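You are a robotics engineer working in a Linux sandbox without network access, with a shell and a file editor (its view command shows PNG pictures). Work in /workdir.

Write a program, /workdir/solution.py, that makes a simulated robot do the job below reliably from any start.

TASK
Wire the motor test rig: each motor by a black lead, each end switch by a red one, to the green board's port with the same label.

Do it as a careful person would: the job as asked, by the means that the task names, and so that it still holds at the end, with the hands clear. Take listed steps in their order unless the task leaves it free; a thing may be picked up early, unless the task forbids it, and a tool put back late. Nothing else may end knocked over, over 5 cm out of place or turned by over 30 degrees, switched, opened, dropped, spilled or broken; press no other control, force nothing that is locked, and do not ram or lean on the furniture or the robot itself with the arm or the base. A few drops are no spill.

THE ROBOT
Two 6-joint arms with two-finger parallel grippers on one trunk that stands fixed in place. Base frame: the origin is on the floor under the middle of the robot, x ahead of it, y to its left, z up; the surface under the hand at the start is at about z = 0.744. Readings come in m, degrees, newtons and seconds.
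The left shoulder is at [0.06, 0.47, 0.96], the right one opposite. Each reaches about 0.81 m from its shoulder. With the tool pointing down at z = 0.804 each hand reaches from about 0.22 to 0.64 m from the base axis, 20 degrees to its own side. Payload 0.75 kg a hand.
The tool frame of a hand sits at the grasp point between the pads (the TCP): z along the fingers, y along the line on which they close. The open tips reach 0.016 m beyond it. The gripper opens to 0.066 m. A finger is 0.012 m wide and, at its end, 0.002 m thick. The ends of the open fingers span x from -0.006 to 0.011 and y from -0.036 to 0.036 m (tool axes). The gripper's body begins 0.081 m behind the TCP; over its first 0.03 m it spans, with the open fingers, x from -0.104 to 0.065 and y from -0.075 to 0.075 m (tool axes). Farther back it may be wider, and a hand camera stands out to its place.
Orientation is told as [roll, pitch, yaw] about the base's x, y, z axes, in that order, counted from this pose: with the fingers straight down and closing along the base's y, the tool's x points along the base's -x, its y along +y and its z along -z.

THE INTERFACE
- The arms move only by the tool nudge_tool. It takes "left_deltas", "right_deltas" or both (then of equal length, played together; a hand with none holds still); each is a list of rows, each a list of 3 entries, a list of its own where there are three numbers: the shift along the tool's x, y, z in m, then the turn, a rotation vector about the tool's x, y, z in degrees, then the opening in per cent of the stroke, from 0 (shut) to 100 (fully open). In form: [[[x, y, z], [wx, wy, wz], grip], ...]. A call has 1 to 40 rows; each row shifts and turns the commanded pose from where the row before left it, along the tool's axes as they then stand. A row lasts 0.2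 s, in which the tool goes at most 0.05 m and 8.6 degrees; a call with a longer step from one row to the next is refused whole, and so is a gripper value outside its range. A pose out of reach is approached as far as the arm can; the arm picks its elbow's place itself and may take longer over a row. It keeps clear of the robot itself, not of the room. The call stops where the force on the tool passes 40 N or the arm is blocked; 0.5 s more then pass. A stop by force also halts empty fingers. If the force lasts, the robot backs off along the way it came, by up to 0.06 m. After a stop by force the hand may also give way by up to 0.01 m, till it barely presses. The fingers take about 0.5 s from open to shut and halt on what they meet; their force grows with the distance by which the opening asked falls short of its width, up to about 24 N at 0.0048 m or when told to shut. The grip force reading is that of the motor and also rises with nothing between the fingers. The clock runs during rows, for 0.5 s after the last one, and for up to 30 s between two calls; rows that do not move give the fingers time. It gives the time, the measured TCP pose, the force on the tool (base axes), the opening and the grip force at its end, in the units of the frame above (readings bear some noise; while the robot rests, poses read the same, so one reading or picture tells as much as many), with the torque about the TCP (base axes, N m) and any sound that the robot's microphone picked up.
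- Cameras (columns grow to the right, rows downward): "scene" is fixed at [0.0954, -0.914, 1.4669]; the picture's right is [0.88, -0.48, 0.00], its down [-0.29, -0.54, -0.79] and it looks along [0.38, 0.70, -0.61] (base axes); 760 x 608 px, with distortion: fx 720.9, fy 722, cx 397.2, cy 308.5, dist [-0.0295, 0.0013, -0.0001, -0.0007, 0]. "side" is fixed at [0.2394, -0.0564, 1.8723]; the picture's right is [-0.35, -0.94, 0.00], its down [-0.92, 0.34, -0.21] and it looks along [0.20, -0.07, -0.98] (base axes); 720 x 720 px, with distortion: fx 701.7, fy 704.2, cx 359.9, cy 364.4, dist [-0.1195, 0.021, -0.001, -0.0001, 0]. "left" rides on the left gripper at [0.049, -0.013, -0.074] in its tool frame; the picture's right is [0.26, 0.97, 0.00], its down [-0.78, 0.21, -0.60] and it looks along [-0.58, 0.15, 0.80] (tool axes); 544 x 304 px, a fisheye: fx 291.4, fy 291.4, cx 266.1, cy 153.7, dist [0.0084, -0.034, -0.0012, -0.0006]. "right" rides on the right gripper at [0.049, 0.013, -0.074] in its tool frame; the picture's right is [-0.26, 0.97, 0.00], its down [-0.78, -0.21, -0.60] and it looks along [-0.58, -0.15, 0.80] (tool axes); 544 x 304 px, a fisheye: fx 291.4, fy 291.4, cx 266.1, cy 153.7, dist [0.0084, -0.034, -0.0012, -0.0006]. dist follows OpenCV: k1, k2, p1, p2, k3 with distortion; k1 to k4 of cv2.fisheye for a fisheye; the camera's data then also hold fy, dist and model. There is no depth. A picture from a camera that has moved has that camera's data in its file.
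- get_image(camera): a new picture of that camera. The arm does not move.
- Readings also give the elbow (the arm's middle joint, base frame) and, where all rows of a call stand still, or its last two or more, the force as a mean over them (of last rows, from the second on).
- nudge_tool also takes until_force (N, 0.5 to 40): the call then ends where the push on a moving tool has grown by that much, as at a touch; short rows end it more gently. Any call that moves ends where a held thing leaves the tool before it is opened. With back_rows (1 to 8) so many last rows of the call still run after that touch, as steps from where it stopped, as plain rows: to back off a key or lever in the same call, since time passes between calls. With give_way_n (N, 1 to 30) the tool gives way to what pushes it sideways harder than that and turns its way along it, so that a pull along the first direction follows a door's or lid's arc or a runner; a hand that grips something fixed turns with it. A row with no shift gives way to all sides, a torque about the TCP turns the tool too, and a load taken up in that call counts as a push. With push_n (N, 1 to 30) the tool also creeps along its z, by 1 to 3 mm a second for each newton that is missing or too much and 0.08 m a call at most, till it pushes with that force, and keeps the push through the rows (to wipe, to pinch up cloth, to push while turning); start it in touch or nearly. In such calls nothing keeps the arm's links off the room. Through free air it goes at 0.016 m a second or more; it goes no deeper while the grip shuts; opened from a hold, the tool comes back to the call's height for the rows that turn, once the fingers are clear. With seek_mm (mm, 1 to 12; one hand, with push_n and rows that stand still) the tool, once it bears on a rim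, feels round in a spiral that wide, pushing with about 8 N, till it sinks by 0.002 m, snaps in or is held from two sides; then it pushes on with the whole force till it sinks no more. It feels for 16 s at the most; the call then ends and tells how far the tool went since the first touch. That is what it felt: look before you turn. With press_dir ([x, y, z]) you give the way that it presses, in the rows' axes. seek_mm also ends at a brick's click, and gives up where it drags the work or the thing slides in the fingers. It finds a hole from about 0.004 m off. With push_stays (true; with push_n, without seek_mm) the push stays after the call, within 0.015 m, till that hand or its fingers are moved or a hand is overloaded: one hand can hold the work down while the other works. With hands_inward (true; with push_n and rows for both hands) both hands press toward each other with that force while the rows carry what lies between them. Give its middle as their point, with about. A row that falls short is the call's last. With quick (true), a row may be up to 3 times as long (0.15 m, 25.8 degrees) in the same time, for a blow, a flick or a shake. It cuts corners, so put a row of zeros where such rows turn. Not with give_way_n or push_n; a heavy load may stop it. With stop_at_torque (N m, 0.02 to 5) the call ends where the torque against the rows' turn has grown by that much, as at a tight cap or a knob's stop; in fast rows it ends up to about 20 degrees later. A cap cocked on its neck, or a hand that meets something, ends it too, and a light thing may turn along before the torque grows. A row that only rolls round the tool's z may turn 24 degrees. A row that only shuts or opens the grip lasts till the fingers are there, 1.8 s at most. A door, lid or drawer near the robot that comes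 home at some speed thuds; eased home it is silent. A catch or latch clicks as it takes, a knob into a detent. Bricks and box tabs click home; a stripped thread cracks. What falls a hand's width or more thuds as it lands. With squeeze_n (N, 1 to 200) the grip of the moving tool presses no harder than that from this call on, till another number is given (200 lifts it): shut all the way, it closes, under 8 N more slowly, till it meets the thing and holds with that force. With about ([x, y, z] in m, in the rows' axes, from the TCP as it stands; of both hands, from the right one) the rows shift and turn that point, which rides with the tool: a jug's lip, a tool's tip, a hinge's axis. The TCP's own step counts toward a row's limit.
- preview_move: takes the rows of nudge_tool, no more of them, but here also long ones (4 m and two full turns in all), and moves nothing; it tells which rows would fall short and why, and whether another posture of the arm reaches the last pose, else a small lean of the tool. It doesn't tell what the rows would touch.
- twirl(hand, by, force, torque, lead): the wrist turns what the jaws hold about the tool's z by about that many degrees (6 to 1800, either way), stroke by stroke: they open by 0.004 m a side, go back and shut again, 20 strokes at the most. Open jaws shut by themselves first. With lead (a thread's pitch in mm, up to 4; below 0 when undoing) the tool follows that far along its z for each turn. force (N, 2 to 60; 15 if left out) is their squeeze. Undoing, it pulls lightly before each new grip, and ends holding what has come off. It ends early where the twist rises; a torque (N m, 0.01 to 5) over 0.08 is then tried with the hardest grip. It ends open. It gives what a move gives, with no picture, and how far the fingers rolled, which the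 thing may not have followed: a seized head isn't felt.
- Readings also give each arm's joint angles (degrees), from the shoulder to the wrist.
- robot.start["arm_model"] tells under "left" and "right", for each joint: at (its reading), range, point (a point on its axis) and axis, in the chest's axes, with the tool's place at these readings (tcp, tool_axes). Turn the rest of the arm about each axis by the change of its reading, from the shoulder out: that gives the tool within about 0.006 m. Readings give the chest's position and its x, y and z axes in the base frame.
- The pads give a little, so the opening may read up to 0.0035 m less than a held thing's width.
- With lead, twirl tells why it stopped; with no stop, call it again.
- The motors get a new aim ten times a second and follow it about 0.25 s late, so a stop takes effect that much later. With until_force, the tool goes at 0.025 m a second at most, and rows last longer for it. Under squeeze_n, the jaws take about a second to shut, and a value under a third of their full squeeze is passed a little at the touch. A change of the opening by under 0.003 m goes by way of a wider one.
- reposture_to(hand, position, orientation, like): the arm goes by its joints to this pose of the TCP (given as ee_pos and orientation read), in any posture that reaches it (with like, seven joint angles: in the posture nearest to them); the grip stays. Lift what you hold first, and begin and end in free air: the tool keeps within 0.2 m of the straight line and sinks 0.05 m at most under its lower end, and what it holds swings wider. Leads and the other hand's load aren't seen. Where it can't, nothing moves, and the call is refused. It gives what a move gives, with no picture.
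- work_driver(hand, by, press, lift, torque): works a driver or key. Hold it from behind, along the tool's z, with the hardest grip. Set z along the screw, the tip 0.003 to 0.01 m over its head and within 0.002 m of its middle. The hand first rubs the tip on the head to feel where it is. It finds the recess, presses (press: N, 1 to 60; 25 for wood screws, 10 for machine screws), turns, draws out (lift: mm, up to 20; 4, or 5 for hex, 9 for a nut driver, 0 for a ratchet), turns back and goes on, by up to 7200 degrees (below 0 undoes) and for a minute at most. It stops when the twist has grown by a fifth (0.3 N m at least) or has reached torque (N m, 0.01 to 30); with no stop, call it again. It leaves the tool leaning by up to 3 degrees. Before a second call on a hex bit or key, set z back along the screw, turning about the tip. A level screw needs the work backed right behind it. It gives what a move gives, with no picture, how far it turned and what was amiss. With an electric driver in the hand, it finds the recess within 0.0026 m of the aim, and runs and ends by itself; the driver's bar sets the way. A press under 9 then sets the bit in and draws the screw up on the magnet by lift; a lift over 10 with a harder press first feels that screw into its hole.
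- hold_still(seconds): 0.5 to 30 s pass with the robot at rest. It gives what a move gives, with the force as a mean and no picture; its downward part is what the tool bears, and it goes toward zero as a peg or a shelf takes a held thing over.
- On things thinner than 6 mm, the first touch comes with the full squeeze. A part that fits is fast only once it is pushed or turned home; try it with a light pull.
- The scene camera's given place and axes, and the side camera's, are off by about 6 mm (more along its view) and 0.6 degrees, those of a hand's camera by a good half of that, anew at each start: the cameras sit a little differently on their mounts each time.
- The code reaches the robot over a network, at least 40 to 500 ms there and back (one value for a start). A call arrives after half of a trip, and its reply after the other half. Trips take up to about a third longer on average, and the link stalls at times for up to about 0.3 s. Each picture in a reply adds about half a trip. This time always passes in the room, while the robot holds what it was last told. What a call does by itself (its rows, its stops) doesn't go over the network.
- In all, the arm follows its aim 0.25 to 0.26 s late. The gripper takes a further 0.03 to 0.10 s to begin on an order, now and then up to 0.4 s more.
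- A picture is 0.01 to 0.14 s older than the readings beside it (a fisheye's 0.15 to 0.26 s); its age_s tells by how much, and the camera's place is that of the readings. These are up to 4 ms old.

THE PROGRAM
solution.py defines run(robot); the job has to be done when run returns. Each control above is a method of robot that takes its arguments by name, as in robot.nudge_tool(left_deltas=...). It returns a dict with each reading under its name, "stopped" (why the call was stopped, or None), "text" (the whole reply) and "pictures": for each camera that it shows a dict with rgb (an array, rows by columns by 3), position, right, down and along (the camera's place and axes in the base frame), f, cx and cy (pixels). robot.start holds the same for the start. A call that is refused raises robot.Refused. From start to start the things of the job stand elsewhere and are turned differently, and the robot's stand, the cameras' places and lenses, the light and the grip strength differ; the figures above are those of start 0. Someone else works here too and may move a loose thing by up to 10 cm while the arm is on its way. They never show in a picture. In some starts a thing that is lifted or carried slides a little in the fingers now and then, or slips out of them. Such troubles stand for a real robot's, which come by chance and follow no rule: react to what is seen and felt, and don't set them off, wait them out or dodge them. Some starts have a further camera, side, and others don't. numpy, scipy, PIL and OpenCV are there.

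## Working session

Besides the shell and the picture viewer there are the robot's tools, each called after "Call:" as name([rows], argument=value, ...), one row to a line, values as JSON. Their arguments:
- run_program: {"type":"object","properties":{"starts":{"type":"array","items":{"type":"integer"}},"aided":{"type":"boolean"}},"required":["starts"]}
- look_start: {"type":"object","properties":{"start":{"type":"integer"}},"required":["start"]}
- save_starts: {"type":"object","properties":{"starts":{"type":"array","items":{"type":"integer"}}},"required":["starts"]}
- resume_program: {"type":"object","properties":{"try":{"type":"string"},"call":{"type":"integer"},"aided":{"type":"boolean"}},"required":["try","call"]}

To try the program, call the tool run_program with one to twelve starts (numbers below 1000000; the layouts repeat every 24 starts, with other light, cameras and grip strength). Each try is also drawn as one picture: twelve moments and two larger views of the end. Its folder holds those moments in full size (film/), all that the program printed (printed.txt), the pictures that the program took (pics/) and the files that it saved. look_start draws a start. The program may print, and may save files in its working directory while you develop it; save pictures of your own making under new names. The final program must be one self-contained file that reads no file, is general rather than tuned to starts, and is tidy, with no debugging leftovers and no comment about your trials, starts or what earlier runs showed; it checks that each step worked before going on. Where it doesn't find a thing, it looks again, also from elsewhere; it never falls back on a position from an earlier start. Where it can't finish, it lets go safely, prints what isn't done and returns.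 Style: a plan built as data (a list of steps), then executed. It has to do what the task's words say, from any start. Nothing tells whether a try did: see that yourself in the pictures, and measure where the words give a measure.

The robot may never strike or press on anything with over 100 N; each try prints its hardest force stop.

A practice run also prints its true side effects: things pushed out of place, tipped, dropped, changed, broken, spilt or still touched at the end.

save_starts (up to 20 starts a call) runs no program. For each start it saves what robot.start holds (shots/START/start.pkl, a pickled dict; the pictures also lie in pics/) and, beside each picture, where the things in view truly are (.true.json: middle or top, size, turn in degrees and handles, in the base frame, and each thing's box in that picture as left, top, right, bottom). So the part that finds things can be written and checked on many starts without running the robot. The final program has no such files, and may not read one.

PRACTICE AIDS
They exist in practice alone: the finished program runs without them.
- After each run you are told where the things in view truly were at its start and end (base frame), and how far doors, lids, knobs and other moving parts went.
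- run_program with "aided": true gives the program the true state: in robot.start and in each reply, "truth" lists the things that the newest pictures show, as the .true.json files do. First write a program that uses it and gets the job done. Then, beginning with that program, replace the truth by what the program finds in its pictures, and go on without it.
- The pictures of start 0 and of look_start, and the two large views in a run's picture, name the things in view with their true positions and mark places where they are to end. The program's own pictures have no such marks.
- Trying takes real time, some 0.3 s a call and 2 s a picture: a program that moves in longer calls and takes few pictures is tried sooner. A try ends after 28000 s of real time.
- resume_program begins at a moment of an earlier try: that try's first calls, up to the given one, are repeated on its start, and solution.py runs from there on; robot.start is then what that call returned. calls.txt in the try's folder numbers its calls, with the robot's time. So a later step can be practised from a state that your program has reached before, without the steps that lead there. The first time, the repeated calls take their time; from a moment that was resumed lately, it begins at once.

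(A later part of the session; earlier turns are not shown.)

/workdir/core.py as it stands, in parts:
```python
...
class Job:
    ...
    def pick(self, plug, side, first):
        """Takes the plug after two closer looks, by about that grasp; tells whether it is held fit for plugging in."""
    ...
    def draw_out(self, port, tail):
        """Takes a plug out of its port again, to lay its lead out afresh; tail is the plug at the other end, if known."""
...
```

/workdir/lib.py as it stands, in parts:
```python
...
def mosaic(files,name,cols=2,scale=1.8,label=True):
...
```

```bash
cd /workdir; cat parts/p6_room.py; sed -n 1,60p parts/p2_models.py
```

```text
# ---------------------------------------------------------------- room for the hands
HAND_BOXES = [(-0.104, -0.03, 0.033, -0.16, -0.081), (-0.035, 0.03, 0.075, -0.111, -0.081),
              (0.03, 0.065, 0.026, -0.111, -0.06), (-0.04, 0.04, 0.04, -0.24, -0.111)]
HAND_POINTS = np.array([(x, y, z) for x0, x1, half, z0, z1 in HAND_BOXES for z in np.linspace(z0, z1, 9 if x0 > 0 else 2)
                        for x in np.linspace(x0, x1, 5) for y in np.linspace(-half, half, int(half / 0.009) + 1)])
FINGER_POINTS = np.vstack([FINGER_PARTS[0][:4] * (1 - s) + FINGER_PARTS[0][4:] * s for s in (0, 0.05, 0.1, 0.17, 0.25, 0.35, 0.5, 0.7, 1)]
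                          + FINGER_PARTS[1:])
PLATFORM_X, PLATFORM_Z = 0.175, 0.83


def finger_points(gap):
    one = FINGER_POINTS + [0, gap / 2, 0]
    return np.vstack([one, one * [1, -1, 1]])


def spans(link, y, margin):
    """Whether the lead between these two ports passes that y of the rig."""
    ys = PORTS[list(link), 1]
    return (y > ys.min() - margin) & (y < ys.max() + margin)


def dome(link, grid):
    """The heights within which the lead between two ports stands, whichever way it leans."""
    a, b = PORTS[list(link)] + BODY * UP
    share = (grid - a)[..., :2] @ (b - a)[:2] / np.sum((b - a)[:2] ** 2)
    chord = a + share[..., None] * (b - a)
    inside = 0.08 ** 2 * (1 - ((share - 0.5) / 0.6) ** 2) - np.sum((grid - chord)[..., :2] ** 2, -1)
    return np.where(inside > 0, chord[..., 2] + np.sqrt(np.abs(inside)), 0)


class Grasp:
    """A way to take a plug. A straight one holds it fit for plugging in; any other serves to move it."""
    def __init__(self, lean, twist, roll, spare, straight, back_to_front=False):
        self.swing, self.twist, self.spare, self.straight = 90 + lean, twist, spare, straight
        self.R = lying(0).T @ about(0, roll) @ tool(twist + (0 if back_to_front else 180), lean)
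        self.pinch = np.array([-0.0015, 0, -0.014 + lean * 0.00005 if straight else -0.0105])
        self.cost = abs(roll) / 8 + (0.014 - spare) * 150 + (abs(lean + 27) / 14 + abs(twist) / 7 if straight else abs(lean) / 40 + abs(twist) / 20)

    def pose(self, plug):
        return plug.pose @ Pose(self.R, self.pinch - self.R @ PINCH)

    def gap(self, plug):
        return SHAPES[plug.wide, False].width + self.spare + 0.02 * abs(math.sin(math.radians(self.twist)))


STRAIGHT_GRASPS = sorted((Grasp(lean, twist, roll, spare, True) for lean in (-35, -31, -27, -22, -16, -9, -2) for twist in (-20, -10, 0, 10, 20)
                          for roll in (-14, -7, 0, 7, 14) for spare in (0.014, 0.008)), key=lambda grasp: grasp.cost)
PLAIN_GRASPS = [Grasp(lean, 0, roll, 0.014, True) for lean, roll in ((-27, 0), (-27, 10), (-27, -10), (-12, 0), (-12, 10), (-12, -10))]
MOVING_GRASPS = sorted((Grasp(lean, twist, roll, spare, False, back) for lean in (-33, -20, 0, 20, 36) for twist in (-48, -35, -20, 0, 20, 35, 48)
                        for roll in (-28, -14, 0, 14, 28) for spare in (0.014, 0.008) for back in (False, True)), key=lambda grasp: grasp.cost)


class Room:
    """What the hands must keep clear of: the wall, the rig with its wiring, and the loose leads."""
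    CELL, CORNER = 0.002, np.array([-0.16, -0.44])

    def __init__(self, calibration, wall, filled=(), arches=(), plugs=()):
        self.rig, self.reaches, self.wall, self.plugs = calibration.rig(), calibration.reaches, wall, plugs
        self.pluggers = {}
        grid = plane_grid(self.CORNER[0], -self.CORNER[0], self.CORNER[1], -self.CORNER[1], 0, self.CELL)
        hard, soft = floor_height(grid).astype(np.float32), np.zeros(grid.shape[:2], np.float32)
        for port in filled:
            x, y = np.moveaxis(np.abs(grid[..., :2] - PORTS[port, :2]), -1, 0)
            hard[(x < 0.007) & (y < 0.01)] = PORTS[port, 2] + BODY + 0.006
            soft = np.maximum(soft, ((x < 0.11) & (y < 0.14) & (grid[..., 0] > -0.07)) * np.float32(PORTS[port, 2] + 0.07))
        self.wiring = np.max([np.zeros_like(soft)] + [dome(link, grid) for link in arches], 0).astype(np.float32)
        grow = lambda heights, cells: cv2.dilate(heights, cv2.getStructuringElement(cv2.MORPH_ELLIPSE, (2 * cells + 1,) * 2))
        self.near, self.far = grow(hard, 1), np.maximum(grow(hard, 4), THICK)
        self.aloft = np.maximum(grow(np.maximum(np.maximum(hard, self.wiring) + 0.01, soft), 9), 0.022)

    def clearance(self, points, heights):
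        """The least height of the points above a map."""
        P = self.rig.inv(points)
        i, j = np.clip((P[:, :2] - self.CORNER) / self.CELL + 0.5, 0, np.array(heights.shape) - 1).astype(int).T
        return float(np.min(P[:, 2] - heights[i, j]))

    def off_wall(self, pose):
        return self.wall - self.rig.inv(pose(np.vstack([HAND_POINTS, finger_points(0.04)])))[:, 0].max()

    def fits(self, pose):
        points = pose(HAND_POINTS)
        return (self.off_wall(pose) > 0.007 and self.clearance(points, self.far) > 0.004
                and not np.any((points[:, 0] < PLATFORM_X + 0.005) & (points[:, 2] < PLATFORM_Z + 0.005)))

    def takes(self, side, pose):
        return self.reaches(side, pose) and self.fits(pose) and self.clearance(pose(HAND_POINTS), self.wiring) > -0.01

    def loose_points(self, but=None):
        """Points on the tops of the loose plugs and of their leads."""
        plugs = [plug for plug in self.plugs if plug is not but]
        leads = [plug.lead for plug in plugs if but is None or plug is not but.mate]
        leads = [lead[:-1] + s * np.diff(lead, axis=0) + LEAD_RADIUS * UP for lead in leads for s in (0, 0.33, 0.67)]
        return [np.vstack([np.zeros((0, 3))] + part) for part in ([plug.pose(np.vstack([plug.shape.top, plug.shape.nose])) for plug in plugs], leads)]

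    @staticmethod
    def crowding(pose, gap, loose):
        """The cost of what lies under or between the fingers."""
        cost = 0.0
        for points, price in zip(loose, (7, 4)):
            x, y, z = pose.inv(points).T
            depth = PINCH[2] - z
            outside = np.max([-depth, -0.0006 - 0.36 * depth - x, x - 0.0089 - 0.2 * depth, np.abs(y) - gap / 2 - 0.0033 - 0.43 * depth], 0)
            cost += price * np.clip(1 - outside.min(initial=1) / 0.005, 0, 1.5)
        return cost

    def grasp_pose(self, side, plug, grasp):
        """The hand's pose for that grasp, or None where it has no room or is out of reach."""
        pose = grasp.pose(plug)
        if not self.reaches(side, pose):
            return None
        lift = max(0.0005 - self.clearance(pose(finger_points(grasp.gap(plug))), self.near), 0)
        pose = pose.shifted(lift * UP)
        return pose if lift < (0.0035 if grasp.straight else 0.0055) and self.fits(pose) else None

    def best_grasp(self, side, plug, grasps, yaw=None):
        """The cheapest of the grasps, with the hand's yaw near the given one: its cost, the side and the grasp."""
        best, loose = (np.inf, None, None), self.loose_points(plug)
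        for grasp in grasps if np.linalg.norm(plug.middle - SHOULDERS[side]) < 0.8 else ():
            pose = grasp.cost < best[0] and self.grasp_pose(side, plug, grasp)
            if pose and (yaw is None or abs(yaw_of(side, pose) - yaw) < 180):
                cost = grasp.cost + self.crowding(pose, grasp.gap(plug), loose) + 200 * max(0.015 - self.off_wall(pose), 0)
                cost += 400 * (pose.p[2] - grasp.pose(plug).p[2]) + 40 * max(stretch(side, pose) - 0.565, 0)
                cost += 60 * max(-self.clearance(pose(HAND_POINTS), self.wiring), 0)
                best = cheapest([best, (cost, side, grasp)])
        return best

    def viewpoints(self, arm, point, distance):
        """Poses from which the arm's camera sees a point between its open fingers, each with its cost."""
        ray, roll = unit(np.array([-0.012, 0, 0.02]) - arm.mount.p), joints_of(arm.side, arm.read)[5]
        for yaw, lean in itertools.product(range(-180, 180, 30), (-30, -20, -10, 0, 10, 20)):
            R = tool(yaw, lean)
            pose = Pose(R, point - R @ (arm.mount.p + distance * ray))
            back = 1.2 * max(-self.clearance(pose(finger_points(STROKE)), self.aloft), 0)
            pose = pose.shifted(-back * R @ ray)
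            if self.reaches(arm.side, pose) and self.fits(pose) and self.off_wall(pose) > 0.02:
                yield angle(R @ ray, -UP) / 10 + abs(joints_of(arm.side, pose)[5] - roll) / 90 + back / 0.02, pose

    def way(self, arm, goal, load):
        """Poses that lead straight up, over all that stands between, and straight down to the goal."""
        start = arm.goal
        roll = abs(joints_of(arm.side, start)[5] - joints_of(arm.side, goal)[5])
        count = int(max(np.linalg.norm(goal.p - start.p) / 0.025, roll / 7.5, angle(start.R[:, 2], goal.R[:, 2]) / 7.5)) + 1
        poses = [start] + arm.between(start, goal, count)
        points = np.vstack([HAND_POINTS, finger_points(arm.opening), load])
        for i, pose in enumerate(poses):
            margin = min(0.025, self.off_wall(start) + 0.01 * i, self.off_wall(goal) + 0.01 * (count - i))
            poses[i] = pose.shifted(self.rig.R[:, 0] * min(self.off_wall(pose) - margin, 0))
        heights = [pose.p[2] + max(-self.clearance(pose(points), self.aloft), 0) for pose in poses]
        for i, pose in enumerate(poses):
            pose = pose.shifted((max(h - 0.012 * max(abs(i - j) - 1, 0) for j, h in enumerate(heights)) - pose.p[2]) * UP)
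            for _ in range(12):
                q = joints_of(arm.side, pose)
                inward = unit((SHOULDERS[arm.side] - pose.p + HAND * pose.R[:, 2]) * [1, 1, 0])
                pose = pose.shifted(max(stretch(arm.side, pose) - LONGEST, 0) * inward + 0.008 * UP * (q[4] < 12 or abs(q[3]) > 75))
            poses[i] = pose
        return poses + [goal]

    def eased(self, side, pose, most):
        """The pose, tilted about the pinch by up to so much till the wrist is within reach and the hand off the wall."""
        for _ in range(int(most / 3)):
            if self.off_wall(pose) < 0.02:
                outward = self.rig.R[:, 0]
            elif stretch(side, pose) > 0.578:
                outward = pose.p - SHOULDERS[side]
            else:
                break
            tilted = pose.turned(turn(math.radians(3) * unit(cross(pose.R[:, 2], outward))), pose(PINCH))
            if joints_of(side, tilted)[4] < min(joints_of(side, pose)[4], 35):
                break
            pose = tilted
        return pose.shifted(self.rig.R[:, 0] * min(self.off_wall(pose) - 0.01, 0))

    def arc(self, side, low, tail, span, spin=0.0, count=16):
        """Poses that peel a lead of this span off the table, from a low pose till it hangs above its other end."""
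        poses, rise = [], TABLE_Z + span - 0.015 - low(PINCH)[2]
        for t in np.linspace(0, np.pi / 2, count + 1)[1:]:
            up, along = math.sin(t) ** 1.2, 1 - math.cos(t) ** 1.2
            pose = low.turned(about(2, spin * up ** 2), low(PINCH)).shifted(along * (tail - low(PINCH)) * [1, 1, 0] + up * rise * UP)
            poses += [pose] + [pose.shifted(0.06 * UP)] * (len(poses) == count - 1)
        return [self.eased(side, pose, 170 * (pose(PINCH)[2] - TABLE_Z)) for pose in poses]
# ---------------------------------------------------------------- the rig
COLOURS = dict(wood=(190, 150, 90), board=(35, 90, 45), white=(215, 210, 195), red=(180, 50, 40), green=(60, 145, 65),
               blue=(55, 90, 155), yellow=(200, 150, 40), table=(115, 125, 130), dark=(40, 40, 40), grey=(120, 120, 115))
PLANK_Z, BOARD_Z = 0.009, 0.0168
BOARD_PORTS = [(-0.030, y, 0.0276) for y in (0.06, 0.02, -0.02, -0.06)] + [(0.0411, y, 0.0276) for y in (0.05, -0.05)]
PART_PORTS = [(-0.0191, y, 0.0618) for y in (0.285, 0.215, -0.215, -0.285)] + [(-0.025, y, 0.0258) for y in (0.142, -0.142)]
PORTS = np.array(BOARD_PORTS + PART_PORTS)
WIDE = np.array([1, 1, 1, 1, 0, 0] * 2, bool)
# From a port's mouth to the top edge against which a held plug is set upright: the port's own, or the heat sink's behind it.
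BACKS = np.array([(0.0305, 0, -0.0022)] * 4 + [(0.0095, 0, 0)] * 8)
LABELS = np.array([(-0.053, y, BOARD_Z, 0.018, 0.030) for _, y, _ in BOARD_PORTS[:4]]
                  + [(0.0192, y, BOARD_Z, 0.018, 0.056) for _, y, _ in BOARD_PORTS[4:]]
                  + [(-0.057, y, PLANK_Z, 0.018, 0.04 if abs(y) > 0.2 else 0.06) for _, y, _ in PART_PORTS])
LABEL_COLOURS = "red green blue yellow red green red blue green yellow green red".split()
# Boxes standing on the table: middle x, middle y, top z, size x, size y.
SOLIDS = np.array([(0, 0, PLANK_Z, 0.159, 0.659), (0, 0, BOARD_Z, 0.135, 0.19)]
                  + [(*p, 0.019, 0.022 if wide else 0.019) for p, wide in zip(PORTS, WIDE)]
                  + [(-0.007, y, 0.025, 0.015, 0.015) for _, y, _ in BOARD_PORTS[:4]]
                  + [box for _, y, _ in PART_PORTS[:4] for box in ((-0.009, y, 0.051, 0.044, 0.043), (0.014, y, 0.056, 0.004, 0.05), (0.027, y, 0.038, 0.024, 0.015))]
                  + [(0.009, y, 0.019, 0.02, 0.022) for _, y, _ in PART_PORTS[4:]])

def outline(x, y, z, a, b, inside, outside, counts):
    colour = unit(np.subtract(COLOURS[inside], COLOURS[outside]))
    corners = [np.array([x + i * a / 2, y + j * b / 2, z]) for i, j in ((1, 1), (-1, 1), (-1, -1), (1, -1))]
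    return np.vstack([edge(corners[i], corners[(i + 1) % 4], out, colour, counts[i % 2])
                      for i, out in enumerate(((0, 1, 0), (-1, 0, 0), (0, -1, 0), (1, 0, 0)))])

def rig_edges():
    parts = [outline(0, 0, PLANK_Z, 0.1588, 0.6586, "wood", "table", (16, 70)), outline(0, 0, BOARD_Z, 0.135, 0.1898, "board", "wood", (16, 24))]
    for i, (port, wide) in enumerate(zip(PORTS, WIDE)):
        parts.append(outline(*port, 0.019, 0.022 if wide else 0.019, "white", "grey", (5, 6)))
        parts.append(outline(*port, 0.0065, 0.0137 if wide else 0.0096, "dark", "white", (2, 4)))
        parts.append(outline(*LABELS[i], LABEL_COLOURS[i], "board" if i < 6 else "wood", (4, 8)))
    parts += [outline(-0.013, y, 0.011, 0.055, 0.038, "red", "wood", (10, 5)) for _, y, _ in PART_PORTS[4:]]
    return np.vstack(parts)

RIG_EDGES = rig_edges()

def unhidden(points, eye, solids=SOLIDS):
    half = np.column_stack([solids[:, 3:] / 2 - 5e-4, solids[:, 2] - 5e-4])
    middle = np.column_stack([solids[:, :2], np.zeros(len(solids))])
    d = (eye - points)[:, None] + 1e-12
    a, b = (middle - half - points[:, None]) / d, (middle + half - points[:, None]) / d
    return ~(np.maximum(a, b).min(-1) > np.maximum(np.minimum(a, b).max(-1), 0)).any(1)

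def rig_heights():
    heights = np.zeros((200, 700))
    for x, y, z, a, b in SOLIDS[np.argsort(SOLIDS[:, 2])] * 1000:
        heights[round(x - a / 2) + 100:round(x + a / 2) + 100, round(y - b / 2) + 350:round(y + b / 2) + 350] = z / 1000
    return heights

HEIGHTS = rig_heights()

def floor_height(points):
    """The height of the rig, or 0 for the table, under points in the rig's frame."""
    return HEIGHTS[np.clip(points[..., 0] * 1000 + 100, 0, 199).astype(int), np.clip(points[..., 1] * 1000 + 350, 0, 699).astype(int)]

def rig_model(eye):
    return RIG_EDGES[unhidden(RIG_EDGES[:, :3], eye)]
```

```bash
cd /workdir; cat > sm.py <<'E'
import sys,cv2,glob,numpy as np
from lib import mosaic
# usage: sm.py name dir y0 y1 scale cols n1 n2 ...   (y in mm, rig frame)
name,d,y0,y1,sc,cols=sys.argv[1:7]; ims=[]
for n in sys.argv[7:]:
    dd,n=(n.split(':') if ':' in n else (d,n))
    im=cv2.imread(f'runs/{dd}/s{int(n):03d}.jpg'); im=im[:, 560-int(y1):560-int(y0)].copy()
    cv2.putText(im,f'{dd[4:]} s{n}',(4,16),0,0.5,(0,255,255),1); ims.append(im[...,::-1])
mosaic(ims,name,cols=int(cols),scale=float(sc))
E
python3 sm.py a 028_start9 -150 400 1 3 576 605 635 685 714 818 850 881 948; python3 sm.py b 028_start4 -400 150 1 3 846 876 905 937 967 1098 1130 1162 1194
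```

```text
(no output)
```

View /workdir/v/a.png

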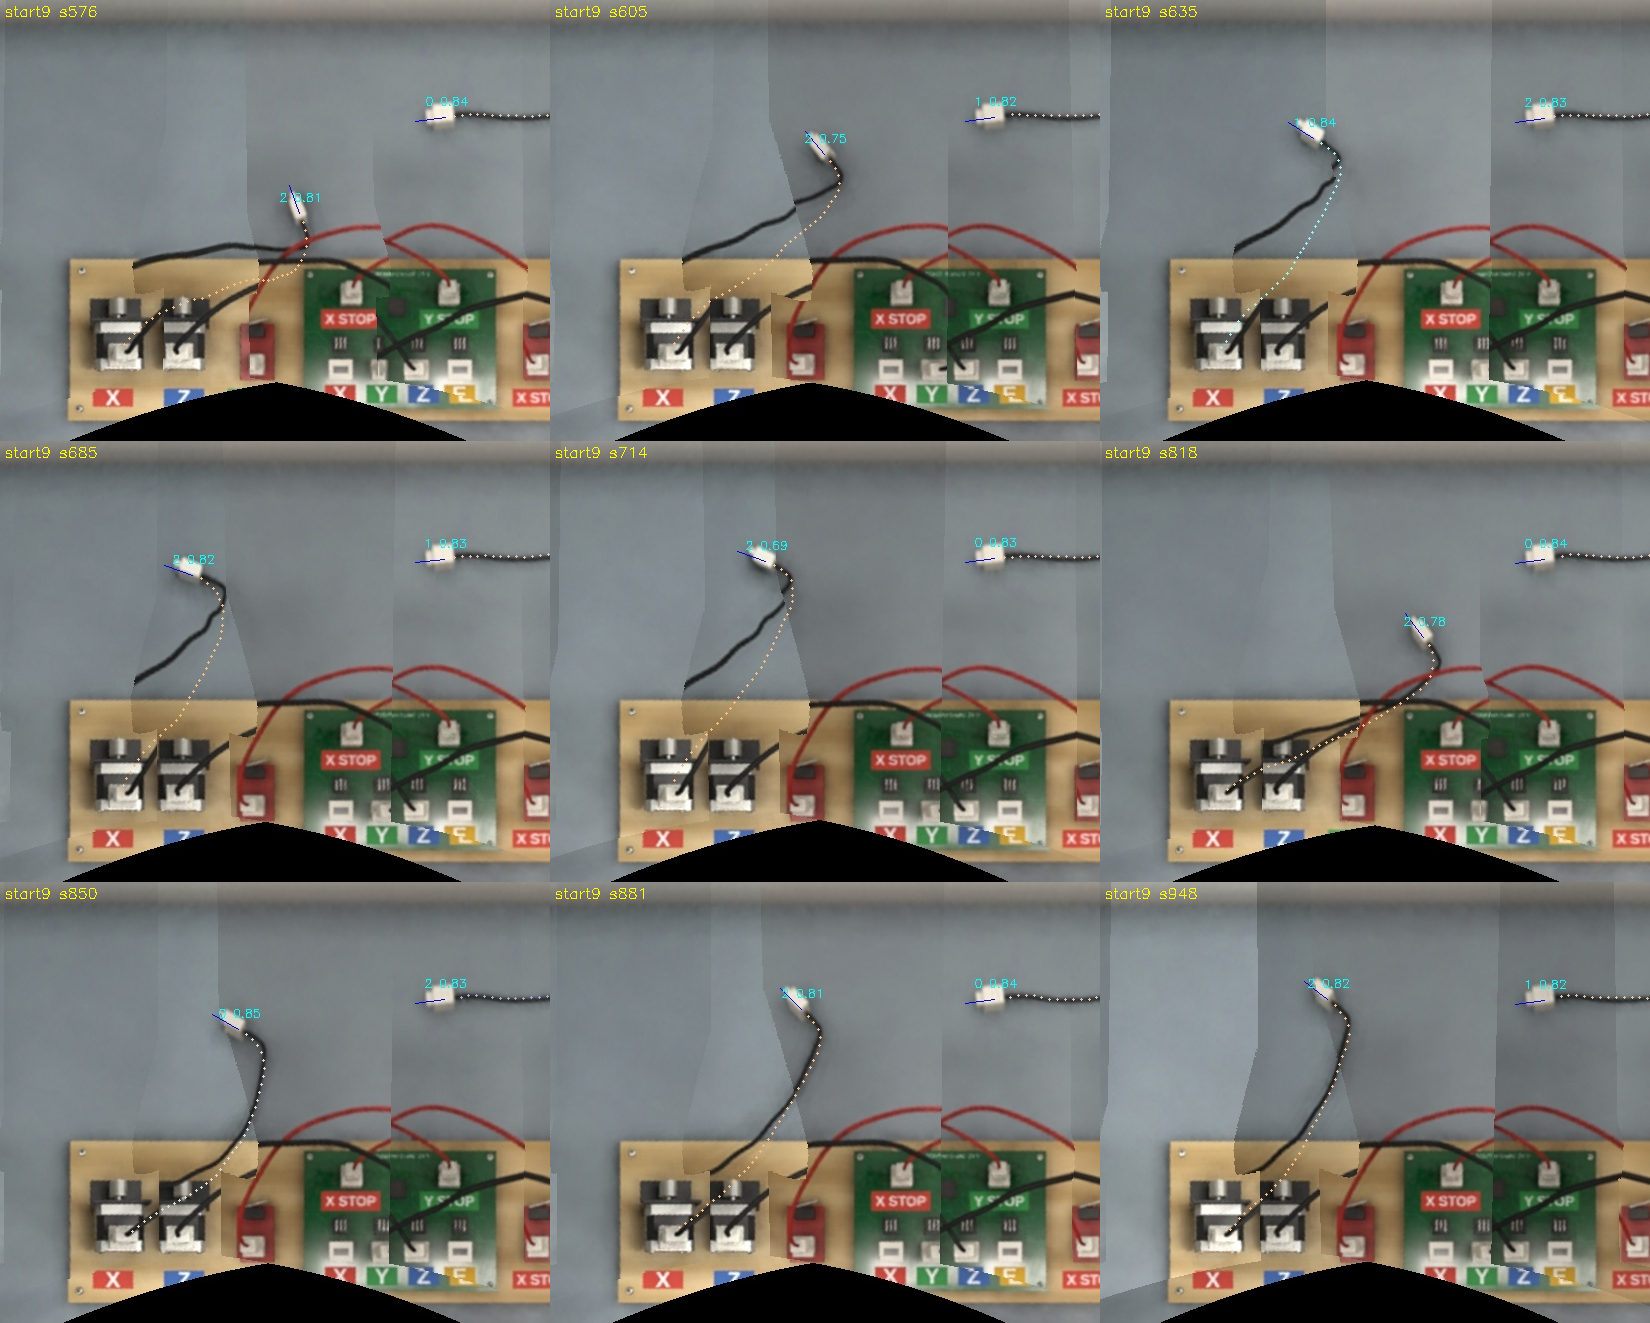

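View /workdir/v/b.png

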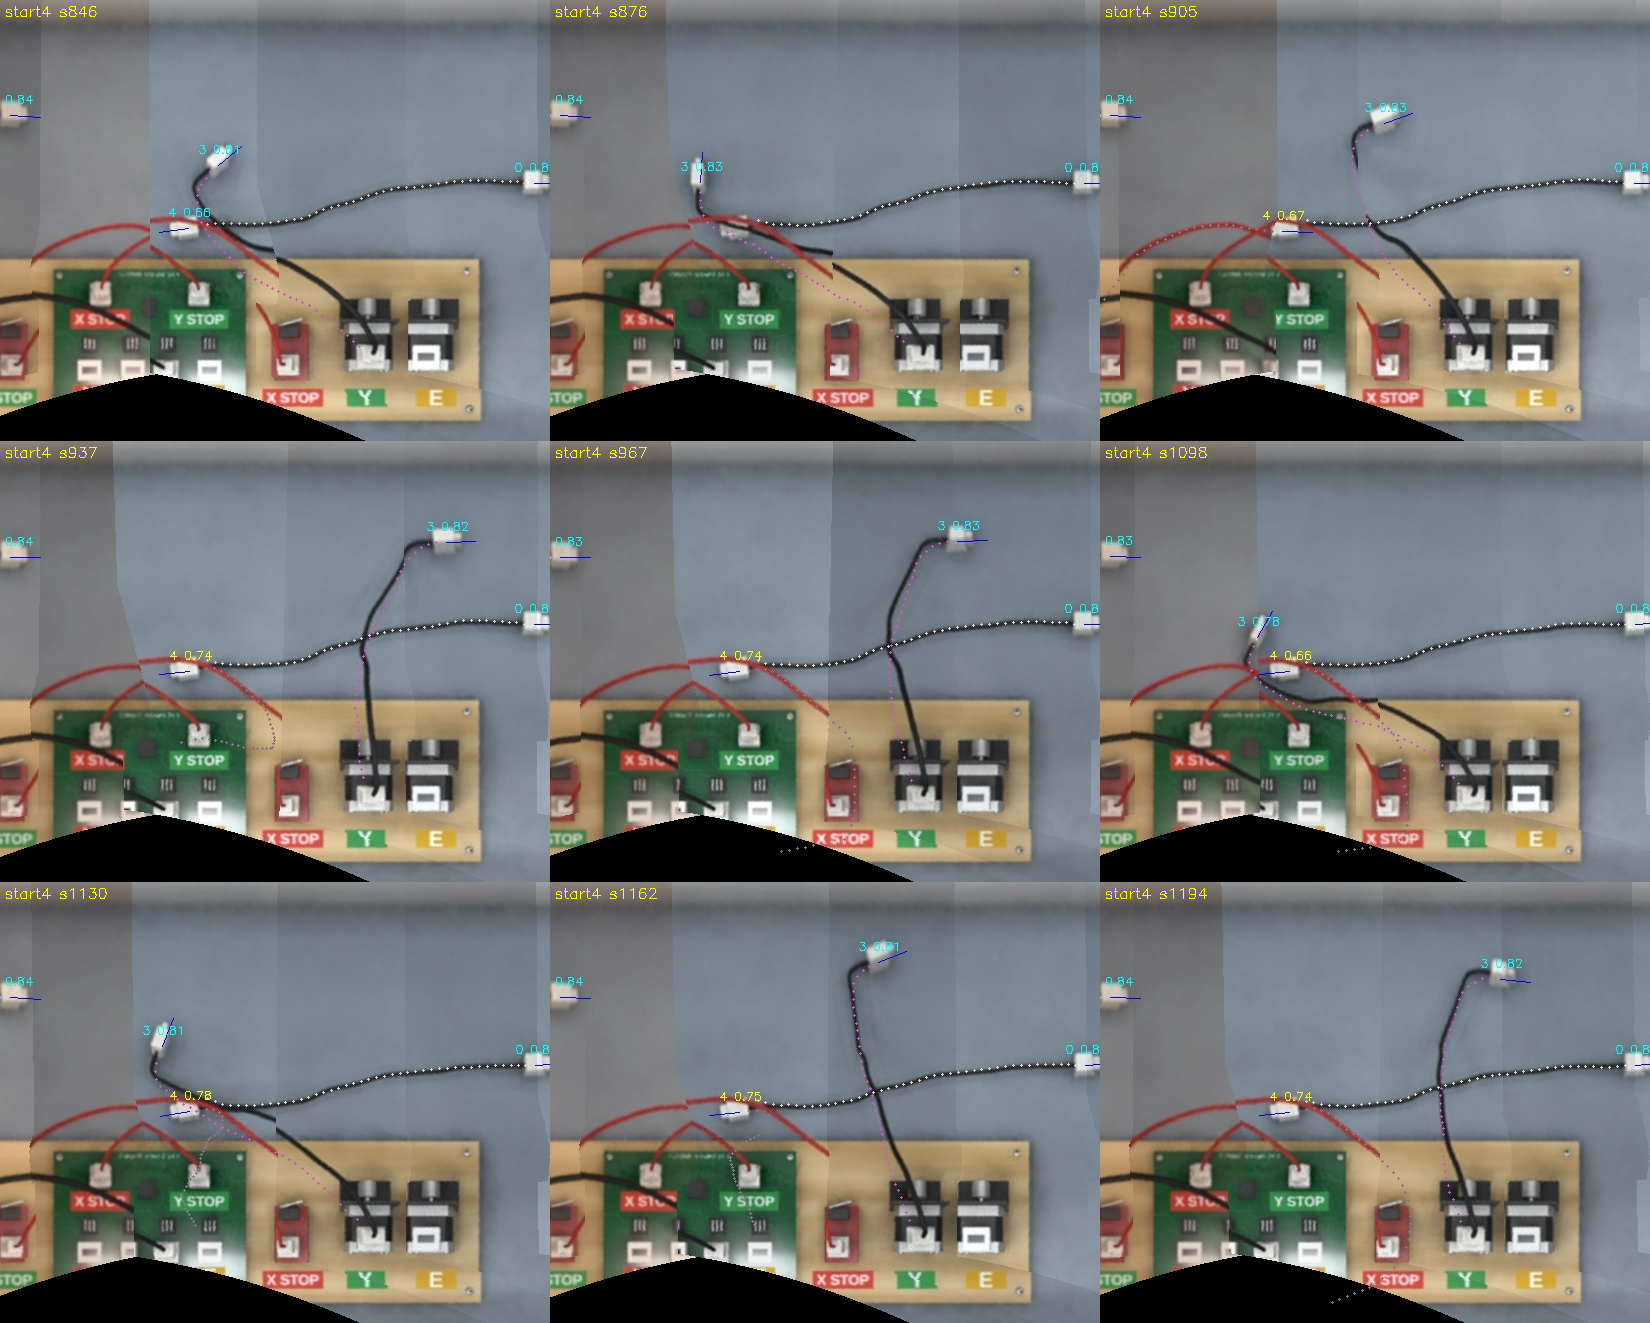

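```bash
cd /workdir; python3 sm.py a 028_start9 0 560 0.95 3 481 517 762 1017 1050 1082 1132 1168 1210; python3 sm.py b 028_start4 -520 40 0.95 3 39 617 756 792 846 1045 ; ls runs/028_start9/h* runs/028_start4/h*
```

```text
runs/028_start4/h057.jpg
runs/028_start4/h1009.jpg
runs/028_start4/h165.jpg
runs/028_start4/h235.jpg
runs/028_start4/h356.jpg
runs/028_start4/h769.jpg
runs/028_start9/h1094.jpg
runs/028_start9/h1144.jpg
runs/028_start9/h1187.jpg
runs/028_start9/h494.jpg
runs/028_start9/h727.jpg
runs/028_start9/h981.jpg
```

View /workdir/v/a.png

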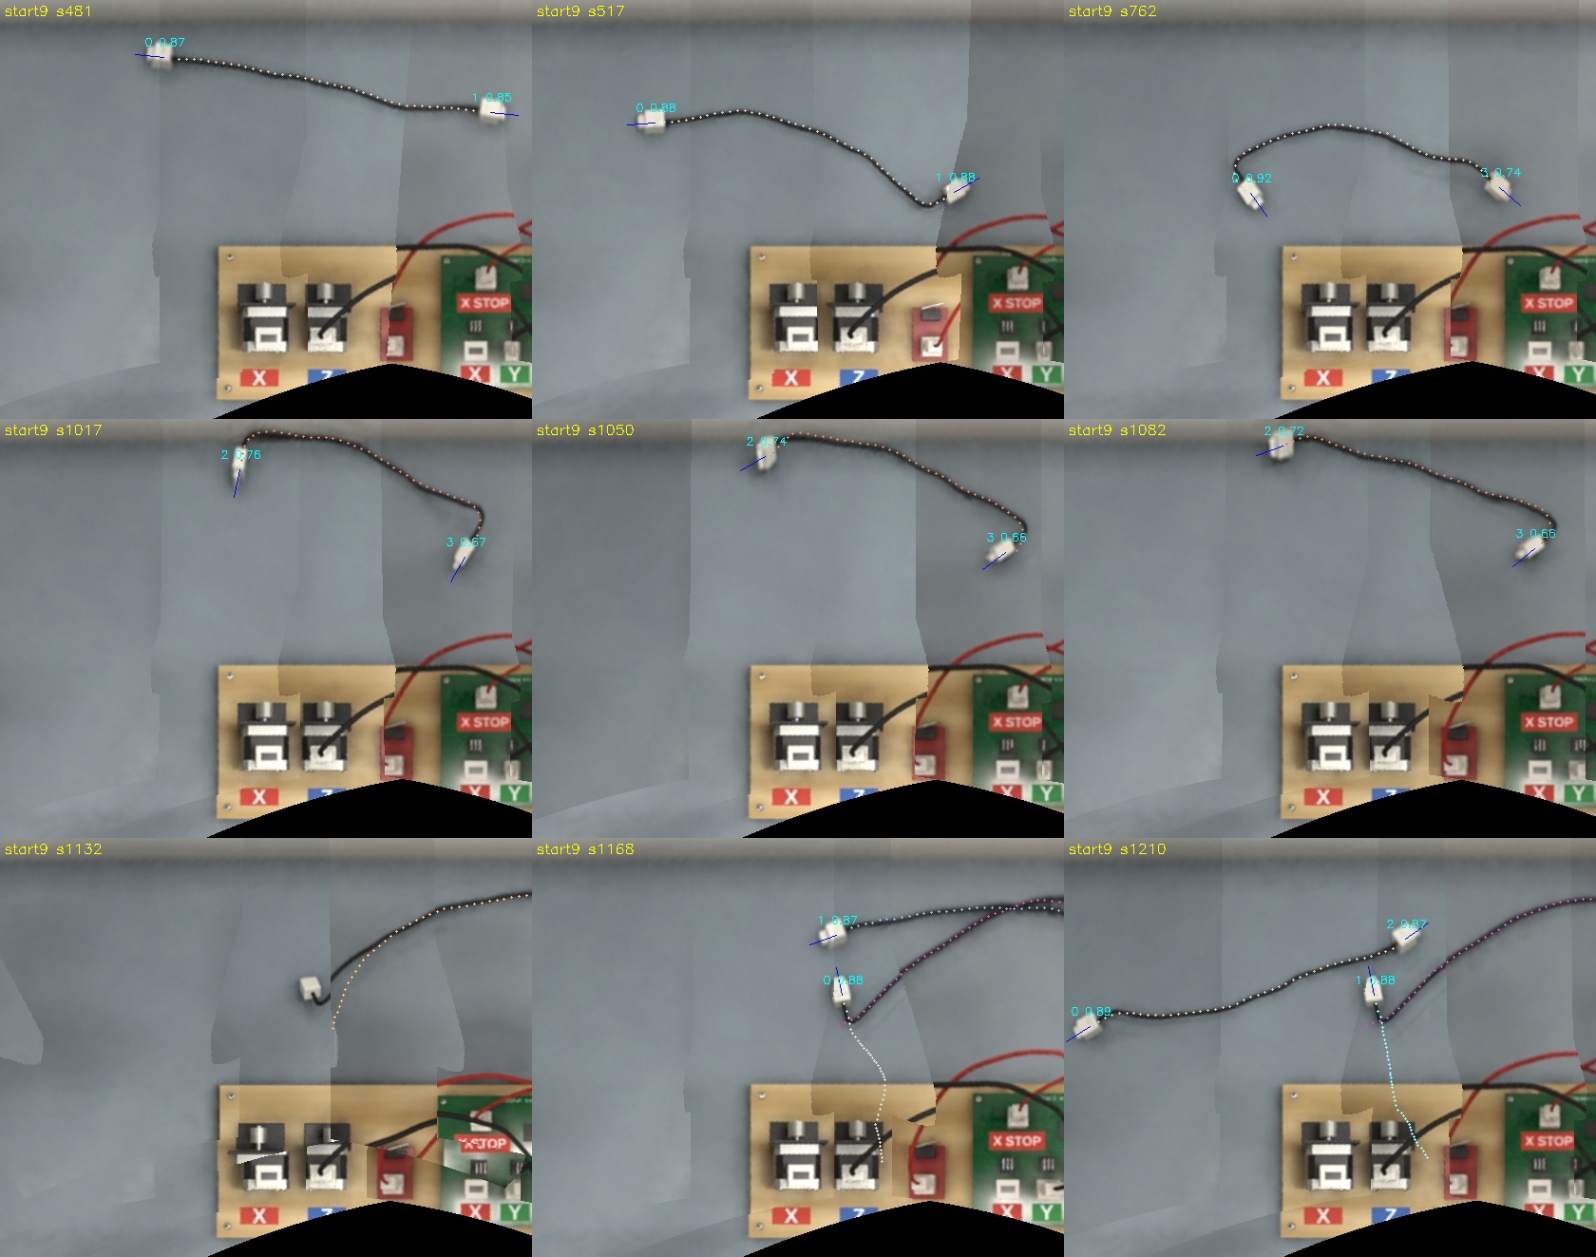

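View /workdir/v/b.png

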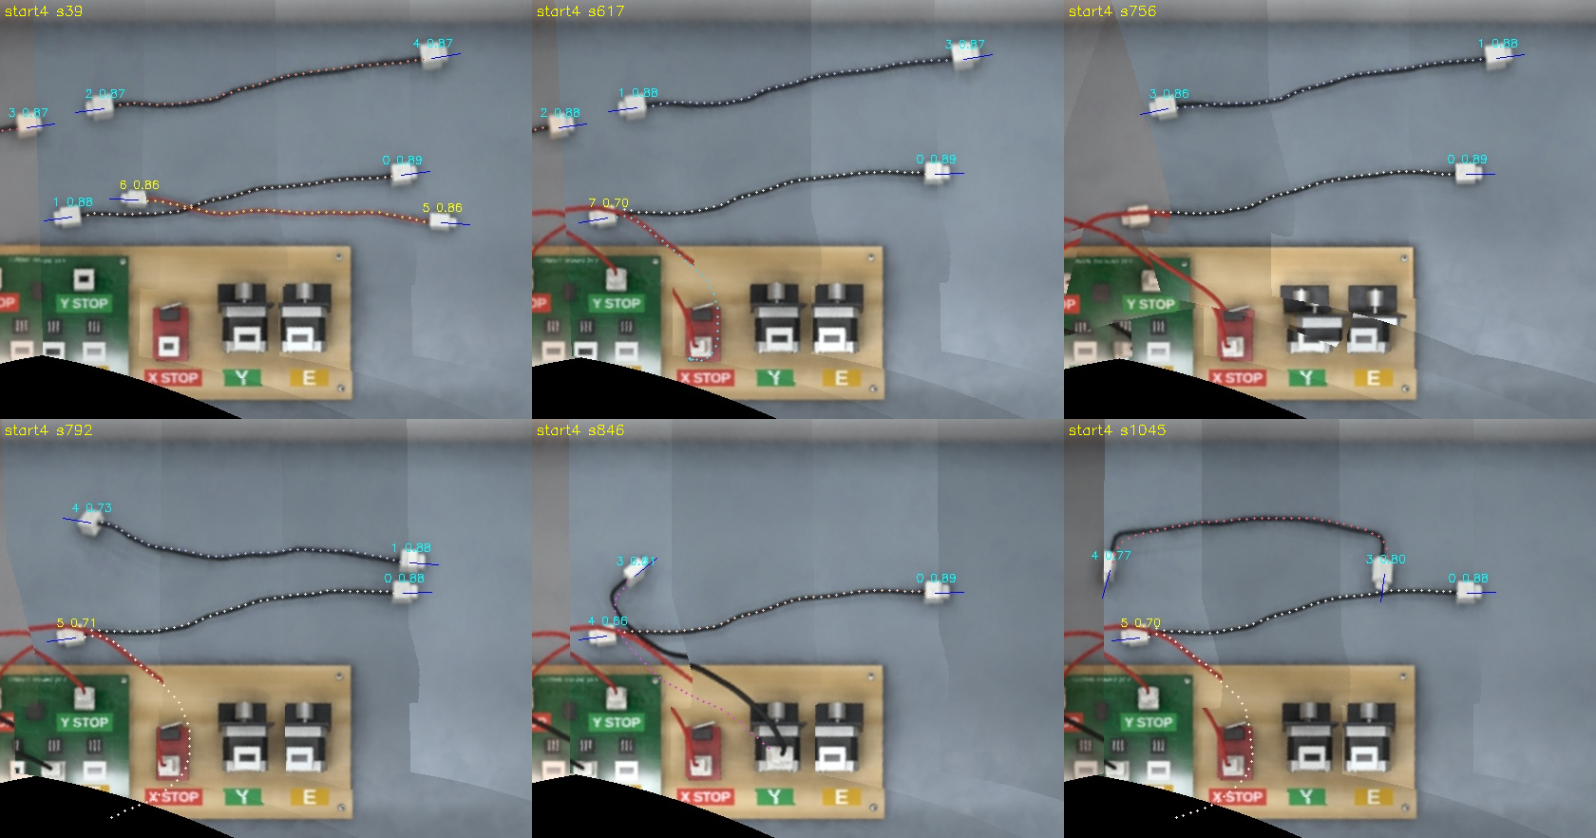

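```bash
cd /workdir; cat > kk.py <<'E'
import re,sys,glob,cv2,numpy as np
from lib import mosaic
out=[]
for f in sorted(sum([glob.glob(f'runs/{d}*/log.txt') for d in sys.argv[1:]],[])):
    d=f[:-8]; L=open(f).read().split('\n'); sw=None; pend=None; seen=[]
    for l in L:
        if l.startswith('> ') and 'pick(' in l: pk=re.search(r'pick\((\w+)\[',l)[1]
        if l.startswith('> ') and 'draw_out(' in l: pk='D'
        if l.startswith('   grasp'): sw=l.split()[2][5:]+' '+l.split()[3]
        if l.startswith('   lane'):
            v=[float(x) for x in re.findall(r'-?[\d.]+',l)]
            if v and v not in seen: pend=(pk,sw,v); seen.append(v)
        if l.startswith('   survey') and pend:
            s=re.search(r's\d+',l)[0]; im=cv2.imread(f'{d}/{s}.jpg'); im=np.pad(im,((100,100),(100,100),(0,0)))
            r,c=int(340-pend[2][2])+100,int(560-pend[2][3])+100; way=1 if pend[2][1]<pend[2][3] else -1; c+=30*way
            t=im[r-60:r+60,max(c-80,0):c+80].copy(); t=cv2.resize(t[:,::way].copy(),(240,180),interpolation=cv2.INTER_CUBIC)
            cv2.putText(t,f'{d[6:8]}/{d[14:]} {s} {pend[0]} {pend[1]}',(2,14),0,0.45,(0,255,255),1); out.append((pend[0][0],abs(float(pend[1].split()[0])),t[...,::-1])); pend=None
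out.sort(key=lambda o:(o[0],o[1])); print(len(out))
mosaic([o[2] for o in out],'a',cols=8,scale=1)
E
python3 kk.py 028
```

```text
62
```

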